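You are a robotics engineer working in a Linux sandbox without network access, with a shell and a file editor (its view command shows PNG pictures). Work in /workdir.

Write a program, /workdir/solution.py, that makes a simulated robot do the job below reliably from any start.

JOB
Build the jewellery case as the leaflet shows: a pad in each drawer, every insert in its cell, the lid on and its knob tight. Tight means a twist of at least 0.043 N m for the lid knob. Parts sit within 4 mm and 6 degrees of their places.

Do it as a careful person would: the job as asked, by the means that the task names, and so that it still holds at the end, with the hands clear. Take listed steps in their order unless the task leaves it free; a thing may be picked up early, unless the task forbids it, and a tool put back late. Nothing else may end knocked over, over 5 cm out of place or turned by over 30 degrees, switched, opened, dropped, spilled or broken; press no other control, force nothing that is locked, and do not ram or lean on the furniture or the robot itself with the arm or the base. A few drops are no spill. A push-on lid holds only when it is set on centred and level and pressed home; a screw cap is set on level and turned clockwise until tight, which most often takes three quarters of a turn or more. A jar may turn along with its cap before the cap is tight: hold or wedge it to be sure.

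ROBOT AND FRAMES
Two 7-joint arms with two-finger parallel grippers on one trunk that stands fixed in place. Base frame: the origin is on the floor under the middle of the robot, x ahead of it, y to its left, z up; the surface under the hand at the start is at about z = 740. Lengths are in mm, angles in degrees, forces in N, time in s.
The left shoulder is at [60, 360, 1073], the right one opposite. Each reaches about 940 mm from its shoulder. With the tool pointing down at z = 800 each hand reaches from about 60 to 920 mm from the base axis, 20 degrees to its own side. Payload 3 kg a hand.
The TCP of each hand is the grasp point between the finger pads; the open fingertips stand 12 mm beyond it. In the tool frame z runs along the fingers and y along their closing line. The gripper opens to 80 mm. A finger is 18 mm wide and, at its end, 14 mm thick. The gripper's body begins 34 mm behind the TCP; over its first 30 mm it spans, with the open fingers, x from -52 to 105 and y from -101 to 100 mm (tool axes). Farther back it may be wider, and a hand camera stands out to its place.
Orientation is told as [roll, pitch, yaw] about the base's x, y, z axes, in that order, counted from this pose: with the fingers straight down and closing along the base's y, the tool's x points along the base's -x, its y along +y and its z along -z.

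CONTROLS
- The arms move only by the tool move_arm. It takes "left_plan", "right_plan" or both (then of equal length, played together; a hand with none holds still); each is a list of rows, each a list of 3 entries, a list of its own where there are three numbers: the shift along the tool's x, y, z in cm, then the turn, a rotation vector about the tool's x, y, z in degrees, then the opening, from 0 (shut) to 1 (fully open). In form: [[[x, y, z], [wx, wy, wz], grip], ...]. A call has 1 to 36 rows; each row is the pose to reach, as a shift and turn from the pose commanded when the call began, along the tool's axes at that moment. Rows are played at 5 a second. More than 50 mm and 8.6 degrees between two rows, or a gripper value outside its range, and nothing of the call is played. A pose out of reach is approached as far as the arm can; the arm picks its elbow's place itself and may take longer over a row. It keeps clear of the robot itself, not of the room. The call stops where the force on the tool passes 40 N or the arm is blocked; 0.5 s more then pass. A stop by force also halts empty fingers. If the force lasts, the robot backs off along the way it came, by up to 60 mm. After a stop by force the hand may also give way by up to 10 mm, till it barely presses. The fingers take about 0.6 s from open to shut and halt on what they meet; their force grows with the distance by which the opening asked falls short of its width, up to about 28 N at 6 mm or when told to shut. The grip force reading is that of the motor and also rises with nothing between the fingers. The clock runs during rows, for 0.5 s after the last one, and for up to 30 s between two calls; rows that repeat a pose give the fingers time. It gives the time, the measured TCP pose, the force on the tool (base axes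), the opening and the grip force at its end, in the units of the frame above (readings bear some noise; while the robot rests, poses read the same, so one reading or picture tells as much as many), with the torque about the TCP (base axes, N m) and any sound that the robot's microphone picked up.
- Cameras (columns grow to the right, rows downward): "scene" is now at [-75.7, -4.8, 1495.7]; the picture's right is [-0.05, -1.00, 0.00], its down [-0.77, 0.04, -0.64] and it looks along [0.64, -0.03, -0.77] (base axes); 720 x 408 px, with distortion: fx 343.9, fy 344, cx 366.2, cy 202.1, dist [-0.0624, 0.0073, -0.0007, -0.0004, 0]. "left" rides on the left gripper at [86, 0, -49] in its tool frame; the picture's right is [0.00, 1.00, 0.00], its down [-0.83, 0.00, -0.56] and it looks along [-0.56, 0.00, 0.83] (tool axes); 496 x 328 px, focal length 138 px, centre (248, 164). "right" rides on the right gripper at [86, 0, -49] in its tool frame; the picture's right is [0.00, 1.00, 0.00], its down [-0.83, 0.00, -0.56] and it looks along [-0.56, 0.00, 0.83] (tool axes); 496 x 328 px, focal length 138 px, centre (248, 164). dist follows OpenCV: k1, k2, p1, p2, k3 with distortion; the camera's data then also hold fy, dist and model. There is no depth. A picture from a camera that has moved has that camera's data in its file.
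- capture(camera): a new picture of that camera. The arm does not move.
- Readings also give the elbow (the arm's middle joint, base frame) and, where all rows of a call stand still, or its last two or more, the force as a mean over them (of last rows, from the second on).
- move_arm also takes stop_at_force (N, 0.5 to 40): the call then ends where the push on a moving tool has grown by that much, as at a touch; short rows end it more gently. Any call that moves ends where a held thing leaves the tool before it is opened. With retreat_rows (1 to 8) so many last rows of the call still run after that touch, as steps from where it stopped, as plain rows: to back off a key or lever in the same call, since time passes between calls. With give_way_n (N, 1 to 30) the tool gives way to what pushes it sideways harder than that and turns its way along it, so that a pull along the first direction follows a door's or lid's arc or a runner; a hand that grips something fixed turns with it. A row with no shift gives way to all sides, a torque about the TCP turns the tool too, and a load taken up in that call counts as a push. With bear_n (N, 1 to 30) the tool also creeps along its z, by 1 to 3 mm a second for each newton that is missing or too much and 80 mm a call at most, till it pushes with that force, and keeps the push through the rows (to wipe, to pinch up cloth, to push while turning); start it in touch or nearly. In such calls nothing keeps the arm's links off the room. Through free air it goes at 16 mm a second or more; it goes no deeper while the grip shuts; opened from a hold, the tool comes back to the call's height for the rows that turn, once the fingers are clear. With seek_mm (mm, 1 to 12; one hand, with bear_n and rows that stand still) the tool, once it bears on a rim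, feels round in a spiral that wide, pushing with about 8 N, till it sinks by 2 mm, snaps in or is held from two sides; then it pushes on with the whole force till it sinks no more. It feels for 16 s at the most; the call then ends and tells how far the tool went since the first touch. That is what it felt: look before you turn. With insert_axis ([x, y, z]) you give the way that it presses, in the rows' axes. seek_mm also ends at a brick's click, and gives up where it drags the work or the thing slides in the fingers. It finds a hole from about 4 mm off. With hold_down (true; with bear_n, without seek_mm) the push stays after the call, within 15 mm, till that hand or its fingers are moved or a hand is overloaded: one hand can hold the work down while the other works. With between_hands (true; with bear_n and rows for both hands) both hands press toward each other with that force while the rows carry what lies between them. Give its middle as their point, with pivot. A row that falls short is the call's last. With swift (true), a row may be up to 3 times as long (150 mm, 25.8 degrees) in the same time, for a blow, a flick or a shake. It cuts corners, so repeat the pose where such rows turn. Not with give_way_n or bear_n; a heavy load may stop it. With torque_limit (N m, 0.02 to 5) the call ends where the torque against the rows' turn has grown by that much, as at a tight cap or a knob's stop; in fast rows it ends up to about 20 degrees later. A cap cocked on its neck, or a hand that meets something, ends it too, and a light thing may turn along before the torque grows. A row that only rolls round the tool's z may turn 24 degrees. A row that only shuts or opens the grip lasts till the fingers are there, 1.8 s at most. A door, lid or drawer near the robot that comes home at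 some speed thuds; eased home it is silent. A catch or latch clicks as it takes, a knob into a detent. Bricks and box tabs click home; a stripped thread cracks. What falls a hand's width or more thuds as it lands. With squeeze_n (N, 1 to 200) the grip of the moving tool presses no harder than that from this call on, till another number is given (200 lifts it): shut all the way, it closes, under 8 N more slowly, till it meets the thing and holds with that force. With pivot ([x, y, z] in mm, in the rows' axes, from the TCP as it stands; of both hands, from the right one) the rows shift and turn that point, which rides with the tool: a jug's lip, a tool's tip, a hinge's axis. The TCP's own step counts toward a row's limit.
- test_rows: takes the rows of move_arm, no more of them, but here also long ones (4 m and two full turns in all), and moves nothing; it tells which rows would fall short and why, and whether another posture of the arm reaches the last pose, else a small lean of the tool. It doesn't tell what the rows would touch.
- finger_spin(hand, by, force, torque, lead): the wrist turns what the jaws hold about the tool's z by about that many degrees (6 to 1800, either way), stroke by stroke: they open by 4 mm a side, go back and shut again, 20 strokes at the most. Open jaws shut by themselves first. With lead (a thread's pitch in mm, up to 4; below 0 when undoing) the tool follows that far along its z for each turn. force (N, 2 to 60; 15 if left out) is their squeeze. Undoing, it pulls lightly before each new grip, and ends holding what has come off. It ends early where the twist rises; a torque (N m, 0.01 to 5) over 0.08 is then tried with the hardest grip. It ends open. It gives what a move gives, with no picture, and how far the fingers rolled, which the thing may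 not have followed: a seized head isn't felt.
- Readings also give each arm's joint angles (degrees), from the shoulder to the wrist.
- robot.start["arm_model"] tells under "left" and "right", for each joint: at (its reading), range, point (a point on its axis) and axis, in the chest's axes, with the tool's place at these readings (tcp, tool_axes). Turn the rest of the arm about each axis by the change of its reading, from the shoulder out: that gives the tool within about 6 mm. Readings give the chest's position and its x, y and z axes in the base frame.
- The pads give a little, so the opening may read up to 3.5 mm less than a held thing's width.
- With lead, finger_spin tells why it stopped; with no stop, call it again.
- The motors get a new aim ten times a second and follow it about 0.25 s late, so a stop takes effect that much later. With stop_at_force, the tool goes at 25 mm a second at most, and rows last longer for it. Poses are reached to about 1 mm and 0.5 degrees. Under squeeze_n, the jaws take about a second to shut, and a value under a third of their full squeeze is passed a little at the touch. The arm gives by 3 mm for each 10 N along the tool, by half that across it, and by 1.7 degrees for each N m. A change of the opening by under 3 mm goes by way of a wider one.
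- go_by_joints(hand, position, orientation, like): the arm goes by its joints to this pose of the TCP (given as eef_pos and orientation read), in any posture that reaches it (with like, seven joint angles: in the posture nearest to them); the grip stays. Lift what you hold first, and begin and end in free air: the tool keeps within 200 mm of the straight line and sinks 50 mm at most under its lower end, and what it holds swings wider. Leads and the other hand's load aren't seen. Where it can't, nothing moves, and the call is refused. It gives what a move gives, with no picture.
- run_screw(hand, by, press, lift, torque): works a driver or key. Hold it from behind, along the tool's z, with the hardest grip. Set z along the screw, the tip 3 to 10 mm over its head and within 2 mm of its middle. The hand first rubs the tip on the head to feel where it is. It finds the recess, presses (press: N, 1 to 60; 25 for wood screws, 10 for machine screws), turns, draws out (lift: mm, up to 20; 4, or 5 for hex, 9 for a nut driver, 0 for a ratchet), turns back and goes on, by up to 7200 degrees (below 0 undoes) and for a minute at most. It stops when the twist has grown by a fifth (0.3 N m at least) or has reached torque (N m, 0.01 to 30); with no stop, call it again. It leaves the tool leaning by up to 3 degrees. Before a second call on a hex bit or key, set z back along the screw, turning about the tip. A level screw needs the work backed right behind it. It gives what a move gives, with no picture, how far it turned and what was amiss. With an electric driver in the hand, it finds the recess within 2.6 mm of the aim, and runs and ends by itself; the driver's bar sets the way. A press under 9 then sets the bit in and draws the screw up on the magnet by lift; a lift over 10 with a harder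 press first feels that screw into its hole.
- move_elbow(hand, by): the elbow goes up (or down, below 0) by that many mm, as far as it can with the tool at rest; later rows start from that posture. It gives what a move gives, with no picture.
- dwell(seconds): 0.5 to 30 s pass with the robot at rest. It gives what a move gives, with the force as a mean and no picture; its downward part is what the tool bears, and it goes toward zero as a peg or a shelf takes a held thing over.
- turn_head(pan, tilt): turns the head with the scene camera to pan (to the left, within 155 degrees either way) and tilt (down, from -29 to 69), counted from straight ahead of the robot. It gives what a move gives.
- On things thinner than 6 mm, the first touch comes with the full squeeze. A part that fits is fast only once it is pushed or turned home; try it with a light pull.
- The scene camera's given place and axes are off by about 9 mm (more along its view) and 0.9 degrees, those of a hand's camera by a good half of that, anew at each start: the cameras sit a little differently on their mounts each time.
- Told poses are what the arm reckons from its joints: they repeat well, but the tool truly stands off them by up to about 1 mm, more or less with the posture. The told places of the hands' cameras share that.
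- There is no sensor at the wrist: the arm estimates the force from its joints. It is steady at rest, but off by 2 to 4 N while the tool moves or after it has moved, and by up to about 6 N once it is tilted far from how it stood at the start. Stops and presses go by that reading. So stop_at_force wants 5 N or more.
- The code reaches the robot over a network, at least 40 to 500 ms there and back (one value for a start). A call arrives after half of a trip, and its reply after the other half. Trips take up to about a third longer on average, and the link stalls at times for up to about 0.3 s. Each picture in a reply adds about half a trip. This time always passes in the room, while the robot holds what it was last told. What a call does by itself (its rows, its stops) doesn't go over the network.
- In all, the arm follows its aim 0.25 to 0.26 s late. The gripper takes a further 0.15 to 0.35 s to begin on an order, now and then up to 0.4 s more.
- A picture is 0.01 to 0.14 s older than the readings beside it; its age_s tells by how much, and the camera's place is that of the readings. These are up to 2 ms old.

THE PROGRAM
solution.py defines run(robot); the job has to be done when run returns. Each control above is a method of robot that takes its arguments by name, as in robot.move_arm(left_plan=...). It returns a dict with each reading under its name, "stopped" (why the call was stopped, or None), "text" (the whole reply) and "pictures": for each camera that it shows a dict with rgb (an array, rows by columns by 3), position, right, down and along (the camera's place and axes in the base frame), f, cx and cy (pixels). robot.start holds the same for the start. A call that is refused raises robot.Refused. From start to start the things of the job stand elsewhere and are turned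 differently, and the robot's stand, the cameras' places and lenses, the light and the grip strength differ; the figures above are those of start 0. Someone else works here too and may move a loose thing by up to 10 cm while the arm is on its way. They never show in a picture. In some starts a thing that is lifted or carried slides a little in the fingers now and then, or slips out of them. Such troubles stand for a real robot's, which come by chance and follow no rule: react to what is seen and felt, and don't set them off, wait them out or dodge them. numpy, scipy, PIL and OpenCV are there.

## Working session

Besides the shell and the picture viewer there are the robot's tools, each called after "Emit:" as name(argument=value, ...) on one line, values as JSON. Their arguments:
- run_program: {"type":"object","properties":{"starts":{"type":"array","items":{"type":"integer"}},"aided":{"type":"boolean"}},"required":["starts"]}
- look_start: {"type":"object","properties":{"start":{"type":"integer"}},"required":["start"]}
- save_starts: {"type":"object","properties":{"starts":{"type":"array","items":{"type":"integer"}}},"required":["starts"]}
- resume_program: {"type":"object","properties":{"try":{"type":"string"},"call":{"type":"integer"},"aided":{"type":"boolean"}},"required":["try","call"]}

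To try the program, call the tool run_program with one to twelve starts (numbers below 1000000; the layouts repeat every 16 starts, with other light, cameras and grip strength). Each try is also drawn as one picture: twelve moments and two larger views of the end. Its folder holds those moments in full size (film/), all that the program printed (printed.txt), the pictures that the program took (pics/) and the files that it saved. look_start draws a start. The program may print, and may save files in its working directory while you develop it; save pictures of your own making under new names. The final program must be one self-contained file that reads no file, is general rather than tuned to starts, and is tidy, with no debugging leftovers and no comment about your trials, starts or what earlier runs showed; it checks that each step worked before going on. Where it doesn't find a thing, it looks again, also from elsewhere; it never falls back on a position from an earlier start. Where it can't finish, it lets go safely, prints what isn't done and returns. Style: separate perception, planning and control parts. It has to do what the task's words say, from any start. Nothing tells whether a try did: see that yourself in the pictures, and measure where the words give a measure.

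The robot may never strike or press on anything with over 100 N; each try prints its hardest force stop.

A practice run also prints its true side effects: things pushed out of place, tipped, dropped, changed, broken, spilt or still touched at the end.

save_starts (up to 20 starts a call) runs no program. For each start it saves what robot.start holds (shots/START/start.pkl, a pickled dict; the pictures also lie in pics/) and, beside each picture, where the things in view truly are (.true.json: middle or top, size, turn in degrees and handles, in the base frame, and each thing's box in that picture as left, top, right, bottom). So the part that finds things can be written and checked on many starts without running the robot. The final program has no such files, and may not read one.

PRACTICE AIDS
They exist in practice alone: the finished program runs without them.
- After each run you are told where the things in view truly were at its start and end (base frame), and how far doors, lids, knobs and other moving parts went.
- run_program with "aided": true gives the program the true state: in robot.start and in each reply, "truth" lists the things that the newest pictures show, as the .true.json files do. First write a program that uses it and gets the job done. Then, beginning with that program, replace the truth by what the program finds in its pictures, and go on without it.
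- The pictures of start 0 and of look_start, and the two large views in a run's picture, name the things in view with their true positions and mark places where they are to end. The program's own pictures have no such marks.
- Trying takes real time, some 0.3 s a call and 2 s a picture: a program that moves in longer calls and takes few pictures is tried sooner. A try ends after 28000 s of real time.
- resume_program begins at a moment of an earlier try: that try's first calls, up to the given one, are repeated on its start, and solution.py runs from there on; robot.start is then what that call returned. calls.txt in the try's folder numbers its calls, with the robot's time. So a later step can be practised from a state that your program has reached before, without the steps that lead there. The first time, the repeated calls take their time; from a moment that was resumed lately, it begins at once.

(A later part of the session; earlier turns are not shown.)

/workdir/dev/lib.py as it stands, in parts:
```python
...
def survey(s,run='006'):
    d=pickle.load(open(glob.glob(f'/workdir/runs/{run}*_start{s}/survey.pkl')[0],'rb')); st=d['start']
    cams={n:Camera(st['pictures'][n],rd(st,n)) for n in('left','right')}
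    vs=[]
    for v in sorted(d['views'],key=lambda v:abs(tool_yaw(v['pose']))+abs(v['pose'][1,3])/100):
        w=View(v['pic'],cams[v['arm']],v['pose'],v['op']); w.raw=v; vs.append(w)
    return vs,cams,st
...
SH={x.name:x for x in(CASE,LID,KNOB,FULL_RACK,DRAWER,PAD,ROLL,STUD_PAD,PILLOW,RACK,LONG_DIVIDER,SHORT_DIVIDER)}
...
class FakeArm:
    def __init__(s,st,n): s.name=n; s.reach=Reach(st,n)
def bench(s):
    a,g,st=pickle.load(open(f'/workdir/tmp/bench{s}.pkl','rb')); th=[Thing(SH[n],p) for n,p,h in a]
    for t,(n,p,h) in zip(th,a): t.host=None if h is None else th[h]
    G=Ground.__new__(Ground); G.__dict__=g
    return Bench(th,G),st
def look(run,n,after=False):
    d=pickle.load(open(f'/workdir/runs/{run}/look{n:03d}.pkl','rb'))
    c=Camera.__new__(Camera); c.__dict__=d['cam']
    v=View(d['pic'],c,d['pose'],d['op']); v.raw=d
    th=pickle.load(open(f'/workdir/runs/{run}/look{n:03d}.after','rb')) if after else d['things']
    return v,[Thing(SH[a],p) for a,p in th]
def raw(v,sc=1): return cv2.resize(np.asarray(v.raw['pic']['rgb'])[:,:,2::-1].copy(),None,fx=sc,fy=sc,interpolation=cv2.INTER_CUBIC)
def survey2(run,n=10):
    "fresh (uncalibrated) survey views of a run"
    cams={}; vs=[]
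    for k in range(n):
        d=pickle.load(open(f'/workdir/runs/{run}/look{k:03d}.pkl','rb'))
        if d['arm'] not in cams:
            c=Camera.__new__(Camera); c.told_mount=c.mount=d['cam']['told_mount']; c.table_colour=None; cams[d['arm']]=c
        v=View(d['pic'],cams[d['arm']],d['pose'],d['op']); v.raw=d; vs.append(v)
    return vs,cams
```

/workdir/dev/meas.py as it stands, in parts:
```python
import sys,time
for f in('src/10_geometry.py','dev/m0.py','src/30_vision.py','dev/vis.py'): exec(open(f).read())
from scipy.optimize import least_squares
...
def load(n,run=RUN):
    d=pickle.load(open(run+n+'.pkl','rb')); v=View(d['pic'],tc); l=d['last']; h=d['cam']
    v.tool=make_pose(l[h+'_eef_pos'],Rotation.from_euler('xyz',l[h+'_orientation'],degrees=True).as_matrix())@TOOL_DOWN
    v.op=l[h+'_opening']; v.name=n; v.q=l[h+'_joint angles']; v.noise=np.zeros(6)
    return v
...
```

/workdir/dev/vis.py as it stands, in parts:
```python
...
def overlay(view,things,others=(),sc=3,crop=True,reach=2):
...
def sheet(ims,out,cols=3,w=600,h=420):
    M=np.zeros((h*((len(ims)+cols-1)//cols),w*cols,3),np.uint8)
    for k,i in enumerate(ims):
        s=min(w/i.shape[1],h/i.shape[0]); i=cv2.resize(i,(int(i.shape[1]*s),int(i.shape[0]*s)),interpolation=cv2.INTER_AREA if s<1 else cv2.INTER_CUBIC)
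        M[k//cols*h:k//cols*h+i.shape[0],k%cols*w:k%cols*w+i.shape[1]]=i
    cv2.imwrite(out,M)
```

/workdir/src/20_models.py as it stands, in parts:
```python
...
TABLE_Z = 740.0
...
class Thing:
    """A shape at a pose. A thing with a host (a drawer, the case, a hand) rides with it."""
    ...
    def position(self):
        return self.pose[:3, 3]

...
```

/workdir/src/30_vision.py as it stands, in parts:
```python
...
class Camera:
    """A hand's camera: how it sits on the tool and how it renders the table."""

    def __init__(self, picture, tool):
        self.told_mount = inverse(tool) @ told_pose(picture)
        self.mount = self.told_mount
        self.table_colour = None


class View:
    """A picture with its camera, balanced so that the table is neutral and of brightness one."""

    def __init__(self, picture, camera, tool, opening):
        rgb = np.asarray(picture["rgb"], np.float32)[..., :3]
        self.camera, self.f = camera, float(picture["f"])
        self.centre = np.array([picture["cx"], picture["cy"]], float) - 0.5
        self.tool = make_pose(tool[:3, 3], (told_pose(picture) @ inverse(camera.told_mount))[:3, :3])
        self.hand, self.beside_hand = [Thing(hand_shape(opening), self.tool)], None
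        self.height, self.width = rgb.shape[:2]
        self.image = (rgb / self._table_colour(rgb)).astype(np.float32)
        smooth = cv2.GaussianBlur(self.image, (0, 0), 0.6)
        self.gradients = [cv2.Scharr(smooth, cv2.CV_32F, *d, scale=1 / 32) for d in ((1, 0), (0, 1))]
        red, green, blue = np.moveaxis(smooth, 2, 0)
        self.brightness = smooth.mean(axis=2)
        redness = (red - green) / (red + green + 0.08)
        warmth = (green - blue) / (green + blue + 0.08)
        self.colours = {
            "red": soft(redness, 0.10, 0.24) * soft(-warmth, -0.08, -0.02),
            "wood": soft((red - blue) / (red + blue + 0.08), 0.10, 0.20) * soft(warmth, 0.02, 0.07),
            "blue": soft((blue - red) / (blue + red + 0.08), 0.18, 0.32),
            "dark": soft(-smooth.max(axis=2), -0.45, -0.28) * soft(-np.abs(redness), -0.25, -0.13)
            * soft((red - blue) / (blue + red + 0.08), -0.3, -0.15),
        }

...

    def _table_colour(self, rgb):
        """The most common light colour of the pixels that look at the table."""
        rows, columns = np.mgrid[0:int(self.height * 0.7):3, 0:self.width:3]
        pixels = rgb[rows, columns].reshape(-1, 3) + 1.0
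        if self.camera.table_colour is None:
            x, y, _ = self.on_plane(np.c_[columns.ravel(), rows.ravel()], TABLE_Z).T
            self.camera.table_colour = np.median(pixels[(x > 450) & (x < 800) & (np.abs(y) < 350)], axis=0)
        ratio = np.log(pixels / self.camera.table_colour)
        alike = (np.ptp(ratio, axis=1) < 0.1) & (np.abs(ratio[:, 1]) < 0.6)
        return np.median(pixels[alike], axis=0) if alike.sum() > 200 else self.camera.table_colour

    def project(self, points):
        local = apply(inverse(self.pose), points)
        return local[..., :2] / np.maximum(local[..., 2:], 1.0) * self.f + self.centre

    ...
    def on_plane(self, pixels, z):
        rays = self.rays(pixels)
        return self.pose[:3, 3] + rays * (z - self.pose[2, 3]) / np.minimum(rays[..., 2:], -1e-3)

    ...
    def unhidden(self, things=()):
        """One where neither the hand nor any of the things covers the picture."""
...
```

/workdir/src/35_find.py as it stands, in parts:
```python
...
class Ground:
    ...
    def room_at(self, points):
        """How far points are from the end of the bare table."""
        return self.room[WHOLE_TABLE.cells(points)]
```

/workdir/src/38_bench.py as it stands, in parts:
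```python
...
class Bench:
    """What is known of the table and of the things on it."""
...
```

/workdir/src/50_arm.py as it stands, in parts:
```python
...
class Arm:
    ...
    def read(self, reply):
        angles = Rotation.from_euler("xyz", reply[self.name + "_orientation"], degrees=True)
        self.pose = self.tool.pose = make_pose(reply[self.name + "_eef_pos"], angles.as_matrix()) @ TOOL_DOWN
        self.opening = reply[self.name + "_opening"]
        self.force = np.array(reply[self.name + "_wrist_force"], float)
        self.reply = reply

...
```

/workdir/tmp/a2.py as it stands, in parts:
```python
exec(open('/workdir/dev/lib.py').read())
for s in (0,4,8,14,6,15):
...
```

```bash
cd /workdir; cat > lg.sh <<'E'
#!/bin/bash
# lg.sh run [from-call] [to-call] [exclude-regex]
awk -v a=${2:-0} -v b=${3:-9999} '{c=substr($1,2)+0; if(substr($1,1,1)=="[" && c>=a && c<=b) print}' /workdir/runs/$1/log.txt | grep -v "CHECKPOINT\|${4:-arrive}" | sed 's/  */ /g; s/\[ /[/g; s/ \]/]/g; s/-0\. /0 /g; s/ 0\. / 0 /g;s/ 0\. / 0 /g; s/^\[\([0-9]*\) [0-9]*\]/\1/' | cut -c1-${W:-150}
E
chmod +x lg.sh; ./lg.sh 011_start6 22; echo; ./lg.sh 011_start2 22
```

```text
22 site 14 5.71 ([445.41 -11.63],105.97)
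22 aside drawer pad (2.92,left,[700. 275.])
26 standing drawer pad 1.00 [-0.81 0.55 0 0 0 -0.46] v10
28 feel [-0.3 0.41 -17.68] [-0.4 0.3 -17.1] [0.9 2.4 0.7] False
29 grip drawer pad 44.20 45.00 44.70
31 feel [0 0 -10.3] [-0.5 -0.4 -9.6] [0.4 0.4 0.9] False
33 fill a pad in a drawer (0.00,left,[617.19 228.41 740.])
35 standing drawer pad 1.00 [-0.71 -0.11 0 0 0 0.16] v11
37 feel [0.56 0.32 -12.4] [1.3 -0.2 -12.2] [0.5 1.1 -0.2] False
38 grip drawer pad 43.90 45 44.80
40 standing drawer 0.67 [-0.42 0.62 0 0 0 -0.86] v12
40 measure drawer pad 1.00 [-0.34 -1.05 0.72 -0.11 -0.05 0.08] v12
40 measure drawer pad 1.00 [-0.3 -1.38 0 0 0 0.17] v12
43 measure drawer 0.67 [0.71 0.75 0 0 0 0.07] v13
43 measure drawer pad 0.94 [-0.1 0.42 0.7 -0.27 -0.04 -0.07] v13
43 measure drawer pad 0.80 [-0.08 0.19 0 0 0 -0.03] v13
47 feel [0 0 -11.01] [0.3 0 -10.5] [0.2 1.8 1.2] False
47 short 0.51
48 look v14
52 feel [0 0 -34.2] [-0.5 0.5 -30.9] [-1.1 0.6 3.8] True
52 excess drawer pad 0.30
56 measure drawer 0.50 [-0.38 -2.53 -0.05 0 0 0.72] v15
56 measure drawer pad 0.00 [0. 0 0 0 0 -0.] v15
56 fill a pad in a drawer (0.00,left,[700. 275. 740.])
58 standing drawer pad 1.00 [-0.81 0.12 0 0 0 -0.11] v16
60 feel [-0.47 0.9 -12.9] [-0.2 0.3 -12.6] [1. 1.5 0.9] False
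61 grip drawer pad 43.90 45 45.20
63 standing drawer 0.79 [0.84 -0.71 0 0 0 0.07] v17
63 search drawer ()
63 measure drawer pad 0.95 [-0.42 -0.75 0.39 -0.32 0.04 -0.39] v17
63 measure drawer pad 0.89 [-0.35 -0.81 0 0 0 -0.31] v17
66 measure drawer 0.70 [0.05 1.33 0 0 0 -0.02] v18
66 measure drawer pad 0.89 [-0.16 0.29 0.38 -0.31 -0.06 -0.1] v18
66 measure drawer pad 0.81 [-0.07 0.08 0 0 0 0.03] v18
69 feel [0 0 -10.6] [0.4 -0.2 -10.3] [0.6 1.9 0.7] False
69 short 0.31
70 look v19
74 feel [0 0 -34.1] [0.1 -0.1 -31.] [0.6 -0.5 1.7] True
74 excess drawer pad 0.10
78 measure drawer 0.42 [0.07 -0.33 -0.05 0 0 -0.31] v20
78 measure drawer pad 0.00 [0. 0 0 0 0 -0.] v20
78 fill a pad in a drawer None
78 aside drawer pad None
80 standing drawer pad 1.00 [0.14 0 0 0 0 0.1] v21
82 feel [0 0 -9.] [0.3 0.3 -6.6] [0.8 1.3 2.3] True
83 drag [675. 100.3 767.6] [4.4 0.1 6.6] None
84 aside drawer pad (0.82,left,[685. 110.])
86 standing drawer pad 0.21 [4.86 -10.1 0 0 0 -0.29] v22
86 search drawer pad ([692.91 93.32 740.])
86 aside drawer pad (1.84,left,[685. 110.])
88 standing drawer pad 1.00 [0.15 -0.03 0 0 0 0.08] v23
90 feel [1.21 -0.49 -15.35] [1.3 0.1 -14.7] [1.2 0.4 1.6] False
91 grip drawer pad 44.20 45.00 44.90
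93 feel [0 0 -10.3] [-0.8 -0.4 -7.8] [1.2 1.2 6.2] False
95 fill a pad in a drawer (0.00,left,[685. 110. 740.])
97 standing drawer pad 1.00 [-0.64 0.84 0 0 0 -0.05] v24
99 feel [1.72 -0.99 -10.6] [2.1 -0.8 -10.7] [1. 1.5 0.4] False
100 grip drawer pad 43.90 45 45.60
102 standing drawer 0.68 [0.27 -0.05 0 0 0 0.15] v25
102 measure drawer pad 1.00 [-0.44 0.25 0.22 0.07 -0.12 -0.25] v25
102 measure drawer pad 1.00 [-0.43 0.08 0 0 0 -0.25] v25
105 measure drawer 0.93 [-0.09 0.16 0 0 0 0.03] v26
105 measure drawer pad 0.94 [-0.05 0.07 0.23 0.1 0.05 -0.06] v26
105 measure drawer pad 0.91 [-0.02 -0.08 0 0 0 -0.04] v26
109 feel [0 0 -10.81] [0.3 -0.1 -10.7] [0.5 1.2 0.5] False
109 short 0.11
110 look v27
114 feel [0 0 -32.3] [0.2 -0.2 -29.1] [0.3 2.7 1.3] True
114 excess drawer pad 0.20
118 measure drawer 0.52 [-1.09 0.35 -0.02 0 0 0.88] v28
118 measure drawer pad 0.00 [0. 0 0 0 0 0.] v28
118 fill a drawer in its bay (0.40,left,[363.79 302.77 739.95])
120 standing drawer 0.76 [0.93 2.21 0 0 0 -1.02] v29
122 feel [0.1 0.8 -16.41] [-0.4 1.1 -16.1] [1.1 -0.2 0.6] False
123 grip drawer 48.90 50.40 10.50
125 standing case 0.80 [-0.24 0.51 0 0 0 -0.44] v30
125 measure drawer 0.75 [-0.31 2.28 -0.58 -0.11 -0.13 1.08] v30
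125 measure drawer 0.90 [0.04 1.33 0 0 0 0.69] v30
128 measure case 0.00 [0. 0 0 0 0 0.] v31
128 measure drawer 0.78 [-0.07 0.25 -4.07 -3.49 -0.09 0.04] v31
131 feel [-17.34 -4.82 0.] [-18. -5.5 -0.1] [-0.2 1.7 0.6] False
132 measure case 0.00 [0. 0 0 0 0 0.] v32
133 measure drawer 0.78 [-0.02 0.19 -0.11 0.12 -0.06 0.07] v33
133 measure drawer 0.77 [-0.04 -0.16 0 0 0 0.11] v33
133 depth 17.98
134 feel [-47.98 -13.33 -0.4] [-47.5 -13.2 -0.2] [3. 1. -0.3] False
139 feel [-61.66 -17.14 0.] [-62.2 -16.8 -0.1] [0.6 1.9 0.5] False
143 measure case 0.12 [0.25 2.95 0.25 0 0 0.16] v34
143 measure drawer 0.33 [0.2 1.7 0.31 -0.63 0.05 0.19] v34
143 fill a drawer in its bay (0.40,left,[492.18 276.45 740.])
145 standing drawer 0.61 [0.05 -0.43 0 0 0 -0.22] v35
147 feel [0.8 0.44 -16.96] [1.8 1.2 -17.1] [0.9 0.5 1.1] False
148 grip drawer 48.90 50.40 9.90
150 standing case 0.09 [6.71 5.11 0 0 0 0.98] v36
150 search case ()
152 search case ()
154 search case ([386.61 -28.5 740.])
156 feel [0 0 -10.3] [-0.2 -0.1 -10.1] [-0.9 2.3 2.] False
158 fill a drawer in its bay (0.40,left,[625. 110. 740.])
160 standing drawer 0.66 [-0.16 0.8 0 0 0 0.57] v39
162 feel [0.27 -0.33 -17.16] [0.1 -0.8 -17.3] [0.2 2.2 0.5] False
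163 grip drawer 48.90 50.40 9.10
165 standing case 0.52 [1.24 1.26 0 0 0 1.42] v40
165 measure drawer 0.79 [-0.15 2.88 -0.9 -0.27 -0.1 0.56] v40
165 measure drawer 0.69 [0.61 1.79 0 0 0 0.06] v40
168 measure case 0.71 [-0.39 0.12 0 0 0 -0.01] v41
168 measure drawer 0.76 [-0.36 0.55 -3.12 -2.47 0.07 -0.2] v41
171 feel [-17.3 -4.99 0.] [-17.5 -5.3 -0.1] [2.8 1.8 -0.8] False
172 measure case 0.73 [-1.3 4.08 0 0 0 2.26] v42
173 measure drawer 0.74 [-0.19 0.45 0.68 0.85 -0.08 0.21] v43
173 measure drawer 0.74 [-0.16 -0.02 0 0 0 0.12] v43
173 depth 16.30
174 feel [-47.85 -13.79 -0.4] [-48.1 -14.2 0.] [2.4 1.1 0.4] False
179 feel [-60.75 -20.14 0.] [-60.8 -20.1 -0.6] [1.7 3.1 0.6] False
183 measure case 0.10 [4.48 0.65 -0.02 0 0 0.88] v44
183 measure drawer 0.07 [-0.17 -0.78 -0.17 0.38 -0.04 -0.18] v44
183 fill a drawer in its bay (1.40,left,[436.41 160.15 739.98])
186 standing drawer 0.65 [1.12 -1.06 0 0 0 -1.25] v45
186 search case ()
188 feel [0.07 0.08 -16.89] [0. -0.2 -16.3] [1.7 2.6 0.8] False
189 grip drawer 49.10 50.40 8.80
192 standing case 0.11 [-8.48 5.44 0 0 0 1.07] v46
192 search case ()
194 search case ()
196 search case ()
196 EXC Traceback (most recent call last):
196 cpu 30.40

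22 site 14 8.27 ([580. 40.],135.00)
22 aside drawer (2.64,left,[745. 275.])
25 standing drawer 0.66 [0.11 -0.47 0 0 0 -0.35] v10
27 feel [0.22 0.19 -27.5] [-0.4 0.4 -27.7] [1.9 -0.6 1.5] False
28 grip drawer 49.10 50.40 9.20
30 feel [0 0 -10.3] [-0.2 0 -9.7] [0.2 0.3 1.6] False
32 aside drawer pad (1.34,left,[490. 395.])
35 standing drawer pad 1.00 [-0.53 -0.81 0 0 0 -0.11] v11
37 feel [0.51 -0.09 -17.78] [0.6 0.1 -17.6] [-0.3 0.4 0.5] False
38 grip drawer pad 44.20 45.00 42.20
40 feel [0 0 -10.3] [-0.2 -0.3 -9.8] [0.8 -0.3 -0.1] False
44 standing case 0.33 [-0.55 0.35 0 0 0 0.08] v12
44 search case ()
46 search case ()
48 search case ()
48 EXC Traceback (most recent call last):
48 cpu 24.95
```

```bash
cd /workdir && ./lg.sh 011_start9 22
```

```text
22 site 14 7.67 ([500. 120.],180.00)
22 aside drawer (2.54,left,[670. 410.])
25 standing drawer 0.89 [0.39 -0.01 0 0 0 0.16] v10
27 feel [-0.59 0.1 -27.3] [-0.7 -0.2 -26.6] [0.5 -1.7 -1.] False
28 grip drawer 49.40 50.40 7.10
31 feel [0 0 -10.3] [-0.4 -0.1 -10.2] [1.5 -0.8 -0.5] False
33 aside drawer (3.64,left,[445. -160.])
35 standing drawer 0.90 [-0.14 -0.2 0 0 0 0.58] v11
37 feel [0.33 0.49 -27.5] [0.7 0.7 -27.5] [0.5 -1.5 -1.] False
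38 grip drawer 49.40 50.40 7.30
40 feel [0 0 -10.3] [0.8 0 -10.3] [1.7 0.2 0.] False
45 standing case 0.89 [-0.35 0.35 0 0 0 0.05] v12
47 feel [0.21 0.34 -29.4] [0.5 0.5 -29.3] [0.5 1.7 0.2] False
48 grip case 5.90 6 25.60
50 feel [0 0 -10.3] [0.1 0 -10.5] [0.3 0.3 -1.3] False
52 fill a pad in a drawer (0.00,left,[743.95 311.49 740.])
56 standing drawer pad 1.00 [0. -0.07 0 0 0 -0.] v13
58 feel [-0.28 0.5 -12.8] [-0.1 0.7 -12.9] [1.3 -0.5 -0.9] False
59 grip drawer pad 44.50 45 26.00
62 standing drawer 0.81 [-0.73 -0.72 0 0 0 0.06] v14
62 measure drawer pad 0.97 [0.19 0.72 0.56 -0.17 0.02 0.01] v14
62 measure drawer pad 0.89 [0.27 1.12 0.01 0 0 0.11] v14
65 measure drawer 0.91 [-0.1 0.11 0 0 0 0.01] v15
65 measure drawer pad 0.72 [0.14 -3.73 1.04 0.64 -0.07 -0.39] v15
65 measure drawer pad 0.69 [-0.04 -0.03 0.01 0 0 -0.08] v15
68 feel [0 0 -10.61] [0.1 0.4 -10.2] [-1.2 -1.2 -0.9] False
68 short 0.41
69 look v16
73 feel [0 0 -34.1] [0.4 -0.5 -30.8] [-2.2 -2. 4.8] False
73 excess drawer pad 0.30
77 measure drawer 0.46 [-0.18 1.4 0.01 0 0 -0.63] v17
77 measure drawer pad 0.00 [0. 0 0 0 0 0.] v17
77 fill a pad in a drawer (0.06,left,[744.84 200.41 740.])
79 standing drawer pad 1.00 [0.7 -0.14 0 0 0 -0.11] v18
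81 feel [-0.51 0.56 -13.1] [-0.8 0.9 -13.4] [-0.1 -0.7 -1.1] False
82 grip drawer pad 44.50 45 25.40
84 standing drawer 0.93 [0.08 0.65 0 0 0 -0.05] v19
84 measure drawer pad 0.97 [0.26 0.75 0.84 -0.08 0.06 -0.26] v19
84 measure drawer pad 0.76 [0.15 1.25 0 0 0 -0.21] v19
87 measure drawer 0.61 [0.08 0.4 0 0 0 0.06] v20
87 measure drawer pad 0.84 [0.02 -0.49 0.68 0.07 -0.01 -0.09] v20
87 measure drawer pad 0.72 [0.06 -0.37 0 0 0 -0.15] v20
93 feel [0 0 -10.9] [0. 0 -11.1] [0.5 -0.5 -0.2] False
93 short -0.20
94 look v21
98 feel [0 0 -33.5] [-0.2 -0.6 -30.2] [0.7 -1.7 -0.4] True
98 excess drawer pad 0.30
102 measure drawer 0.69 [-0.71 -1.03 -0.01 0 0 0.27] v22
102 measure drawer pad 0.00 [0. 0 0 0 0 -0.] v22
102 fill a pad in a drawer (1.04,left,[773.03 88.51 740.])
104 standing drawer pad 1.00 [0.36 0.31 0 0 0 0.02] v23
106 feel [-0.29 -0.04 -14.1] [0.2 -0.3 -14.6] [0.3 -1.3 -0.7] False
107 grip drawer pad 44.50 45 25.90
109 standing drawer 0.81 [-0.11 -0.1 0 0 0 0.39] v24
109 measure drawer pad 0.95 [-0.25 -0.27 0.51 -0.08 0.15 0.03] v24
109 measure drawer pad 0.94 [-0.19 -0.48 0 0 0 0.05] v24
112 measure drawer 0.82 [-0.46 -0.35 0 0 0 0.01] v25
112 measure drawer pad 0.86 [-0.05 0.35 0.53 -0.11 0.1 0.05] v25
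112 measure drawer pad 0.83 [-0.04 0.18 0 0 0 0.05] v25
117 feel [0 0 -10.71] [-0.5 -0.8 -10.6] [1.8 -0.6 -0.5] False
117 short 0.11
118 look v26
122 feel [0 0 -34.1] [0.8 -0.5 -30.9] [-1.1 1.1 4.2] False
122 excess drawer pad 0.20
126 measure drawer 0.78 [0.1 1. -0.03 0 0 0.46] v27
126 measure drawer pad 0.00 [0. 0 0 0 0 0.] v27
126 fill a drawer in its bay (0.40,left,[445.55 -160.02 739.99])
128 standing drawer 0.61 [-0.22 0.66 0 0 0 0.22] v28
130 feel [0.12 -0.31 -16.37] [-0.6 -0.5 -16.] [1. -1.2 -0.5] False
131 grip drawer 49.30 50.40 7.70
133 standing case 0.85 [0.1 0.73 0 0 0 -0.06] v29
133 measure drawer 0.73 [-0.12 2.91 -0.12 0.02 -0.1 0.43] v29
133 measure drawer 0.74 [-0.15 2.62 0 0 0 0.46] v29
136 measure case 0.00 [0. 0 0 0 0 0.] v30
136 measure drawer 0.74 [-0.01 -0.35 -2.55 -2.36 0.05 0.04] v30
138 feel [-0.02 -18. 0.] [0.5 -17.8 -0.2] [1.2 0.9 -1.1] False
139 measure case 0.00 [0. 0 0 0 0 0.] v31
140 measure drawer 0.83 [0 -0.01 -0.01 0.03 0.06 -0.] v32
140 measure drawer 0.84 [0.01 -0.07 0 0 0 0.] v32
140 depth 17.40
141 feel [-0.05 -49.8 -0.4] [-0.2 -50. -0.4] [-0.7 -0.1 -1.5] False
146 feel [-0.06 -64. 0.] [-0.5 -64.4 0.3] [0.7 -1.1 -1.8] False
150 measure case 0.13 [0.45 2.19 0.31 0 0 -0.33] v33
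150 measure drawer 0.83 [-0.07 1.46 0.13 -0.19 -0.01 -0.26] v33
150 fill a drawer in its bay (0.86,left,[557.87 -112.6 739.97])
152 standing drawer 0.69 [-0.66 -1.35 0 0 0 -0.12] v34
154 feel [0.19 0.32 -16.99] [0.5 0.4 -16.7] [0.2 -0.8 -0.8] False
155 grip drawer 49.30 50.40 8.10
157 standing case 0.13 [2.48 4.39 0 0 0 0.11] v35
157 search case ()
159 search case ()
161 search case ()
161 EXC Traceback (most recent call last):
161 cpu 26.80
```

```bash
cd /workdir && cat > tmp/ov.py <<'E'
exec(open('/workdir/dev/lib.py').read())
# ov.py cols run:n[:names] ...
ims=[]
for a in sys.argv[2:]:
    run,n,*names=a.split(':')
    v,th=look(run,int(n),os.path.exists(f'/workdir/runs/{run}/look{int(n):03d}.after'))
    if names:
        near=[t for t in th if np.linalg.norm(t.position[:2]-v.tool[:2,3])<200]
        sel=[min([t for t in th if t.shape.name.startswith(k.replace('_',' ').rstrip('.')) and (not k.endswith('.') or t.shape.name==k[:-1])],key=lambda t:np.linalg.norm(t.position-v.tool[:3,3])) for k in names[0].split(',')]
        ims.append(overlay(v,sel,near,2,False)[:560,96:896])
    else: ims.append(raw(v,2)[:560,96:896])
c=int(sys.argv[1]); w=min(800,1920//c); sheet(ims,'/workdir/tmp/o.png',c,w,int(w*.7))
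E
python tmp/ov.py 3 011_start9:29:case,drawer. 011_start9:30:case,drawer. 011_start9:31:case,drawer. 011_start9:33 011_start2:12:case 011_start2:14
```

```text
(no output)
```

View /workdir/tmp/o.png

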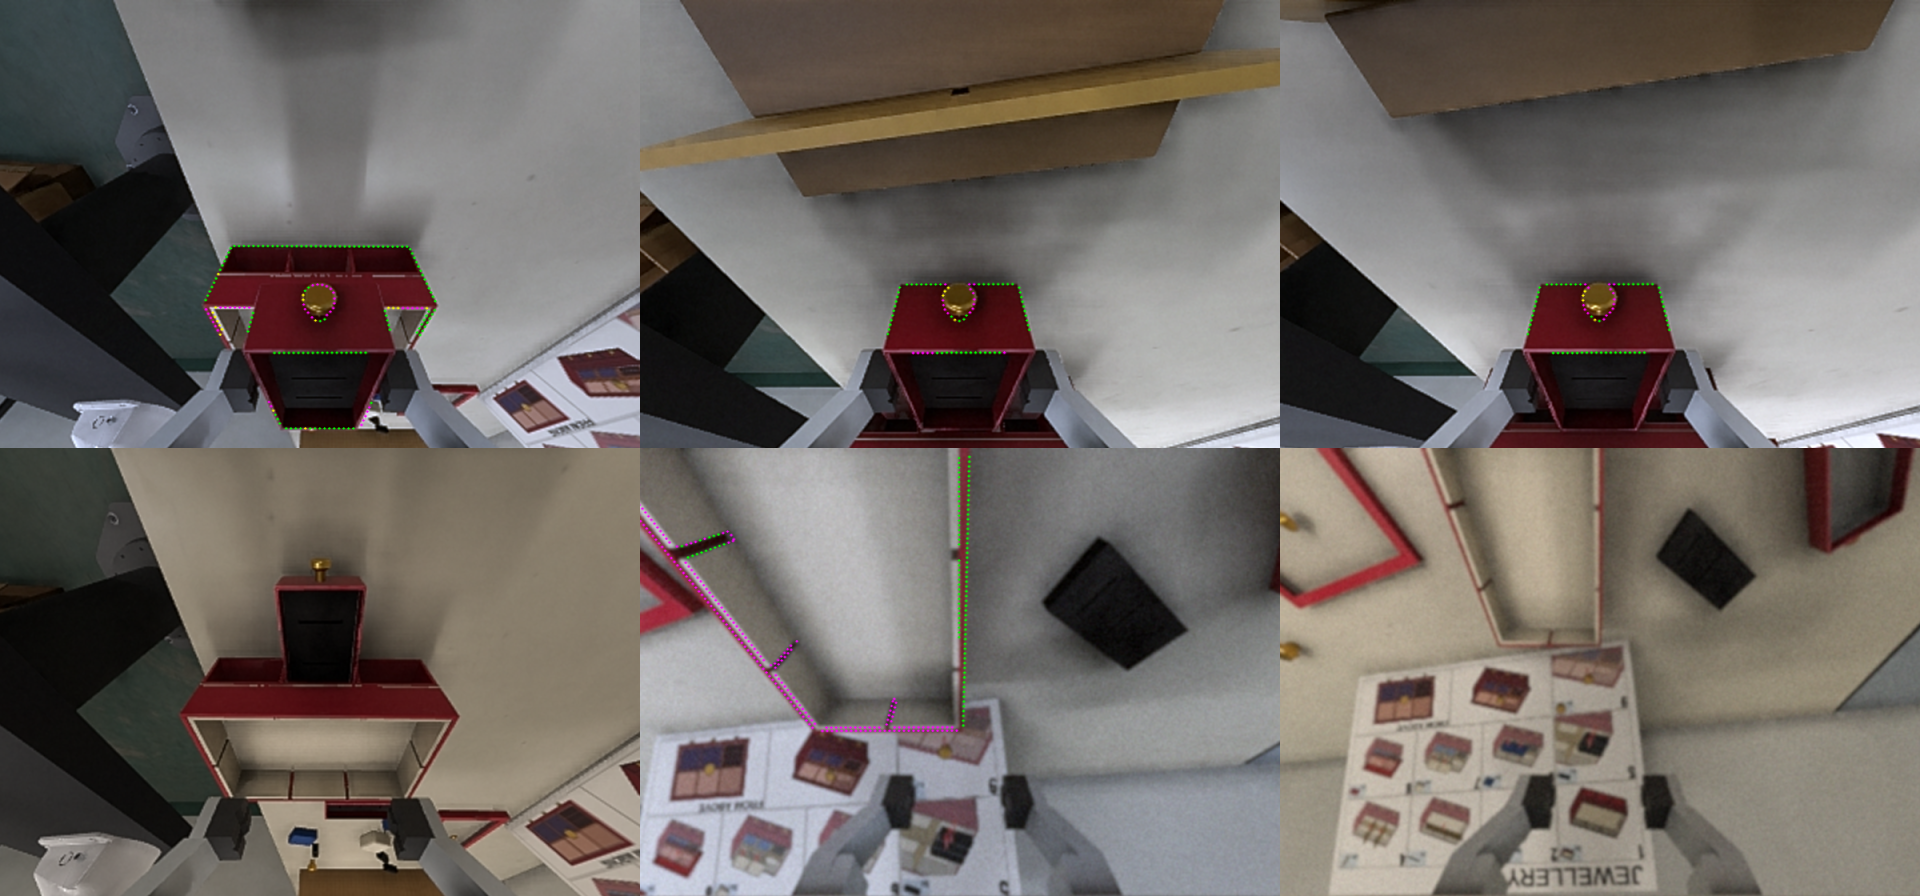

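```bash
cd /workdir && python - <<'E'
s=open('src/30_vision.py').read()
s=s.replace('''    """A hand's camera: how it sits on the tool and how it renders the table."""''','''    """A hand's camera: how it is said to sit on the tool, and how it is found to."""''')
s=s.replace('''        self.table_colour = None
''','')
s=s.replace("def __init__(self, picture, camera, tool, opening):","def __init__(self, picture, camera, tool, opening, bench):")
s=s.replace("self._table_colour(rgb)","self._table_colour(rgb, bench)")
a=s.index('    def _table_colour'); b=s.index('    def project')
s=s[:a]+'''    def _table_colour(self, rgb, bench):
        """The usual colour of the pixels that look at the bare table."""
        rows, columns = np.mgrid[0:self.height:3, 0:self.width:3].reshape(2, -1)
        points = self.on_plane(np.c_[columns, rows], TABLE_Z)
        if bench.ground is None:
            on_table = (points[:, 0] > 420) & (points[:, 0] < 800) & (np.abs(points[:, 1]) < 380)
        else:
            on_table = bench.ground.room_at(points) > 15
        for covers in (bench.things, ()):
            bare = on_table & (self.unhidden(covers)[rows, columns] > 0.9)
            if bare.sum() > 300:
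                break
        pixels = rgb[rows, columns][bare if bare.sum() > 300 else slice(None)] + 1.0
        brightness = pixels.sum(axis=1)
        return np.median(pixels[brightness > 0.7 * np.median(brightness)], axis=0)

'''+s[b:]
open('src/30_vision.py','w').write(s)
s=open('dev/lib.py').read()
s=s.replace("w=View(v['pic'],cams[v['arm']],v['pose'],v['op'])","w=View(v['pic'],cams[v['arm']],v['pose'],v['op'],Bench())")
s=s.replace("v=View(d['pic'],cams[d['arm']],d['pose'],d['op'])","v=View(d['pic'],cams[d['arm']],d['pose'],d['op'],Bench())")
s=s.replace("""    v=View(d['pic'],c,d['pose'],d['op']); v.raw=d
""","""    v=View(d['pic'],c,d['pose'],d['op'],Bench([Thing(SH[a],p) for a,p in d['things']],ground(run))); v.raw=d
""")
s+='''
class _U(pickle.Unpickler):
    def persistent_load(self,i): return None if i=='robot' else globals()[i[6:]] if i.startswith('class ') else SH[i]
def state(run,call=None):
    fs=sorted(glob.glob(f'/workdir/runs/{run}/state*.pkl'),key=lambda f:int(f.split('state')[1][:-4]))
    return _U(open(fs[0] if call is None else f'/workdir/runs/{run}/state{call}.pkl','rb')).load()[0]
_G={}
def ground(run):
    if run not in _G:
        try: _G[run]=state(run).bench.ground
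        except Exception: _G[run]=None
    return _G[run]
def _told(r): return ''
def checkpoint(b): pass
'''
open('dev/lib.py','w').write(s)
E
sed -i 's/v,sel,near,2,False)\[:560,96:896\])/v,sel,near,2,False)[:560,96:896] if not os.environ.get("Z") else overlay(v,sel,near,5,True))/' tmp/ov.py
Z=1 python tmp/ov.py 3 011_start9:30:drawer. 011_start9:28:drawer. 011_start6:29:drawer. 011_start6:12:drawer. 011_start2:12:case 011_start6:13:drawer.,drawer_pad
```

```text
(no output)
```

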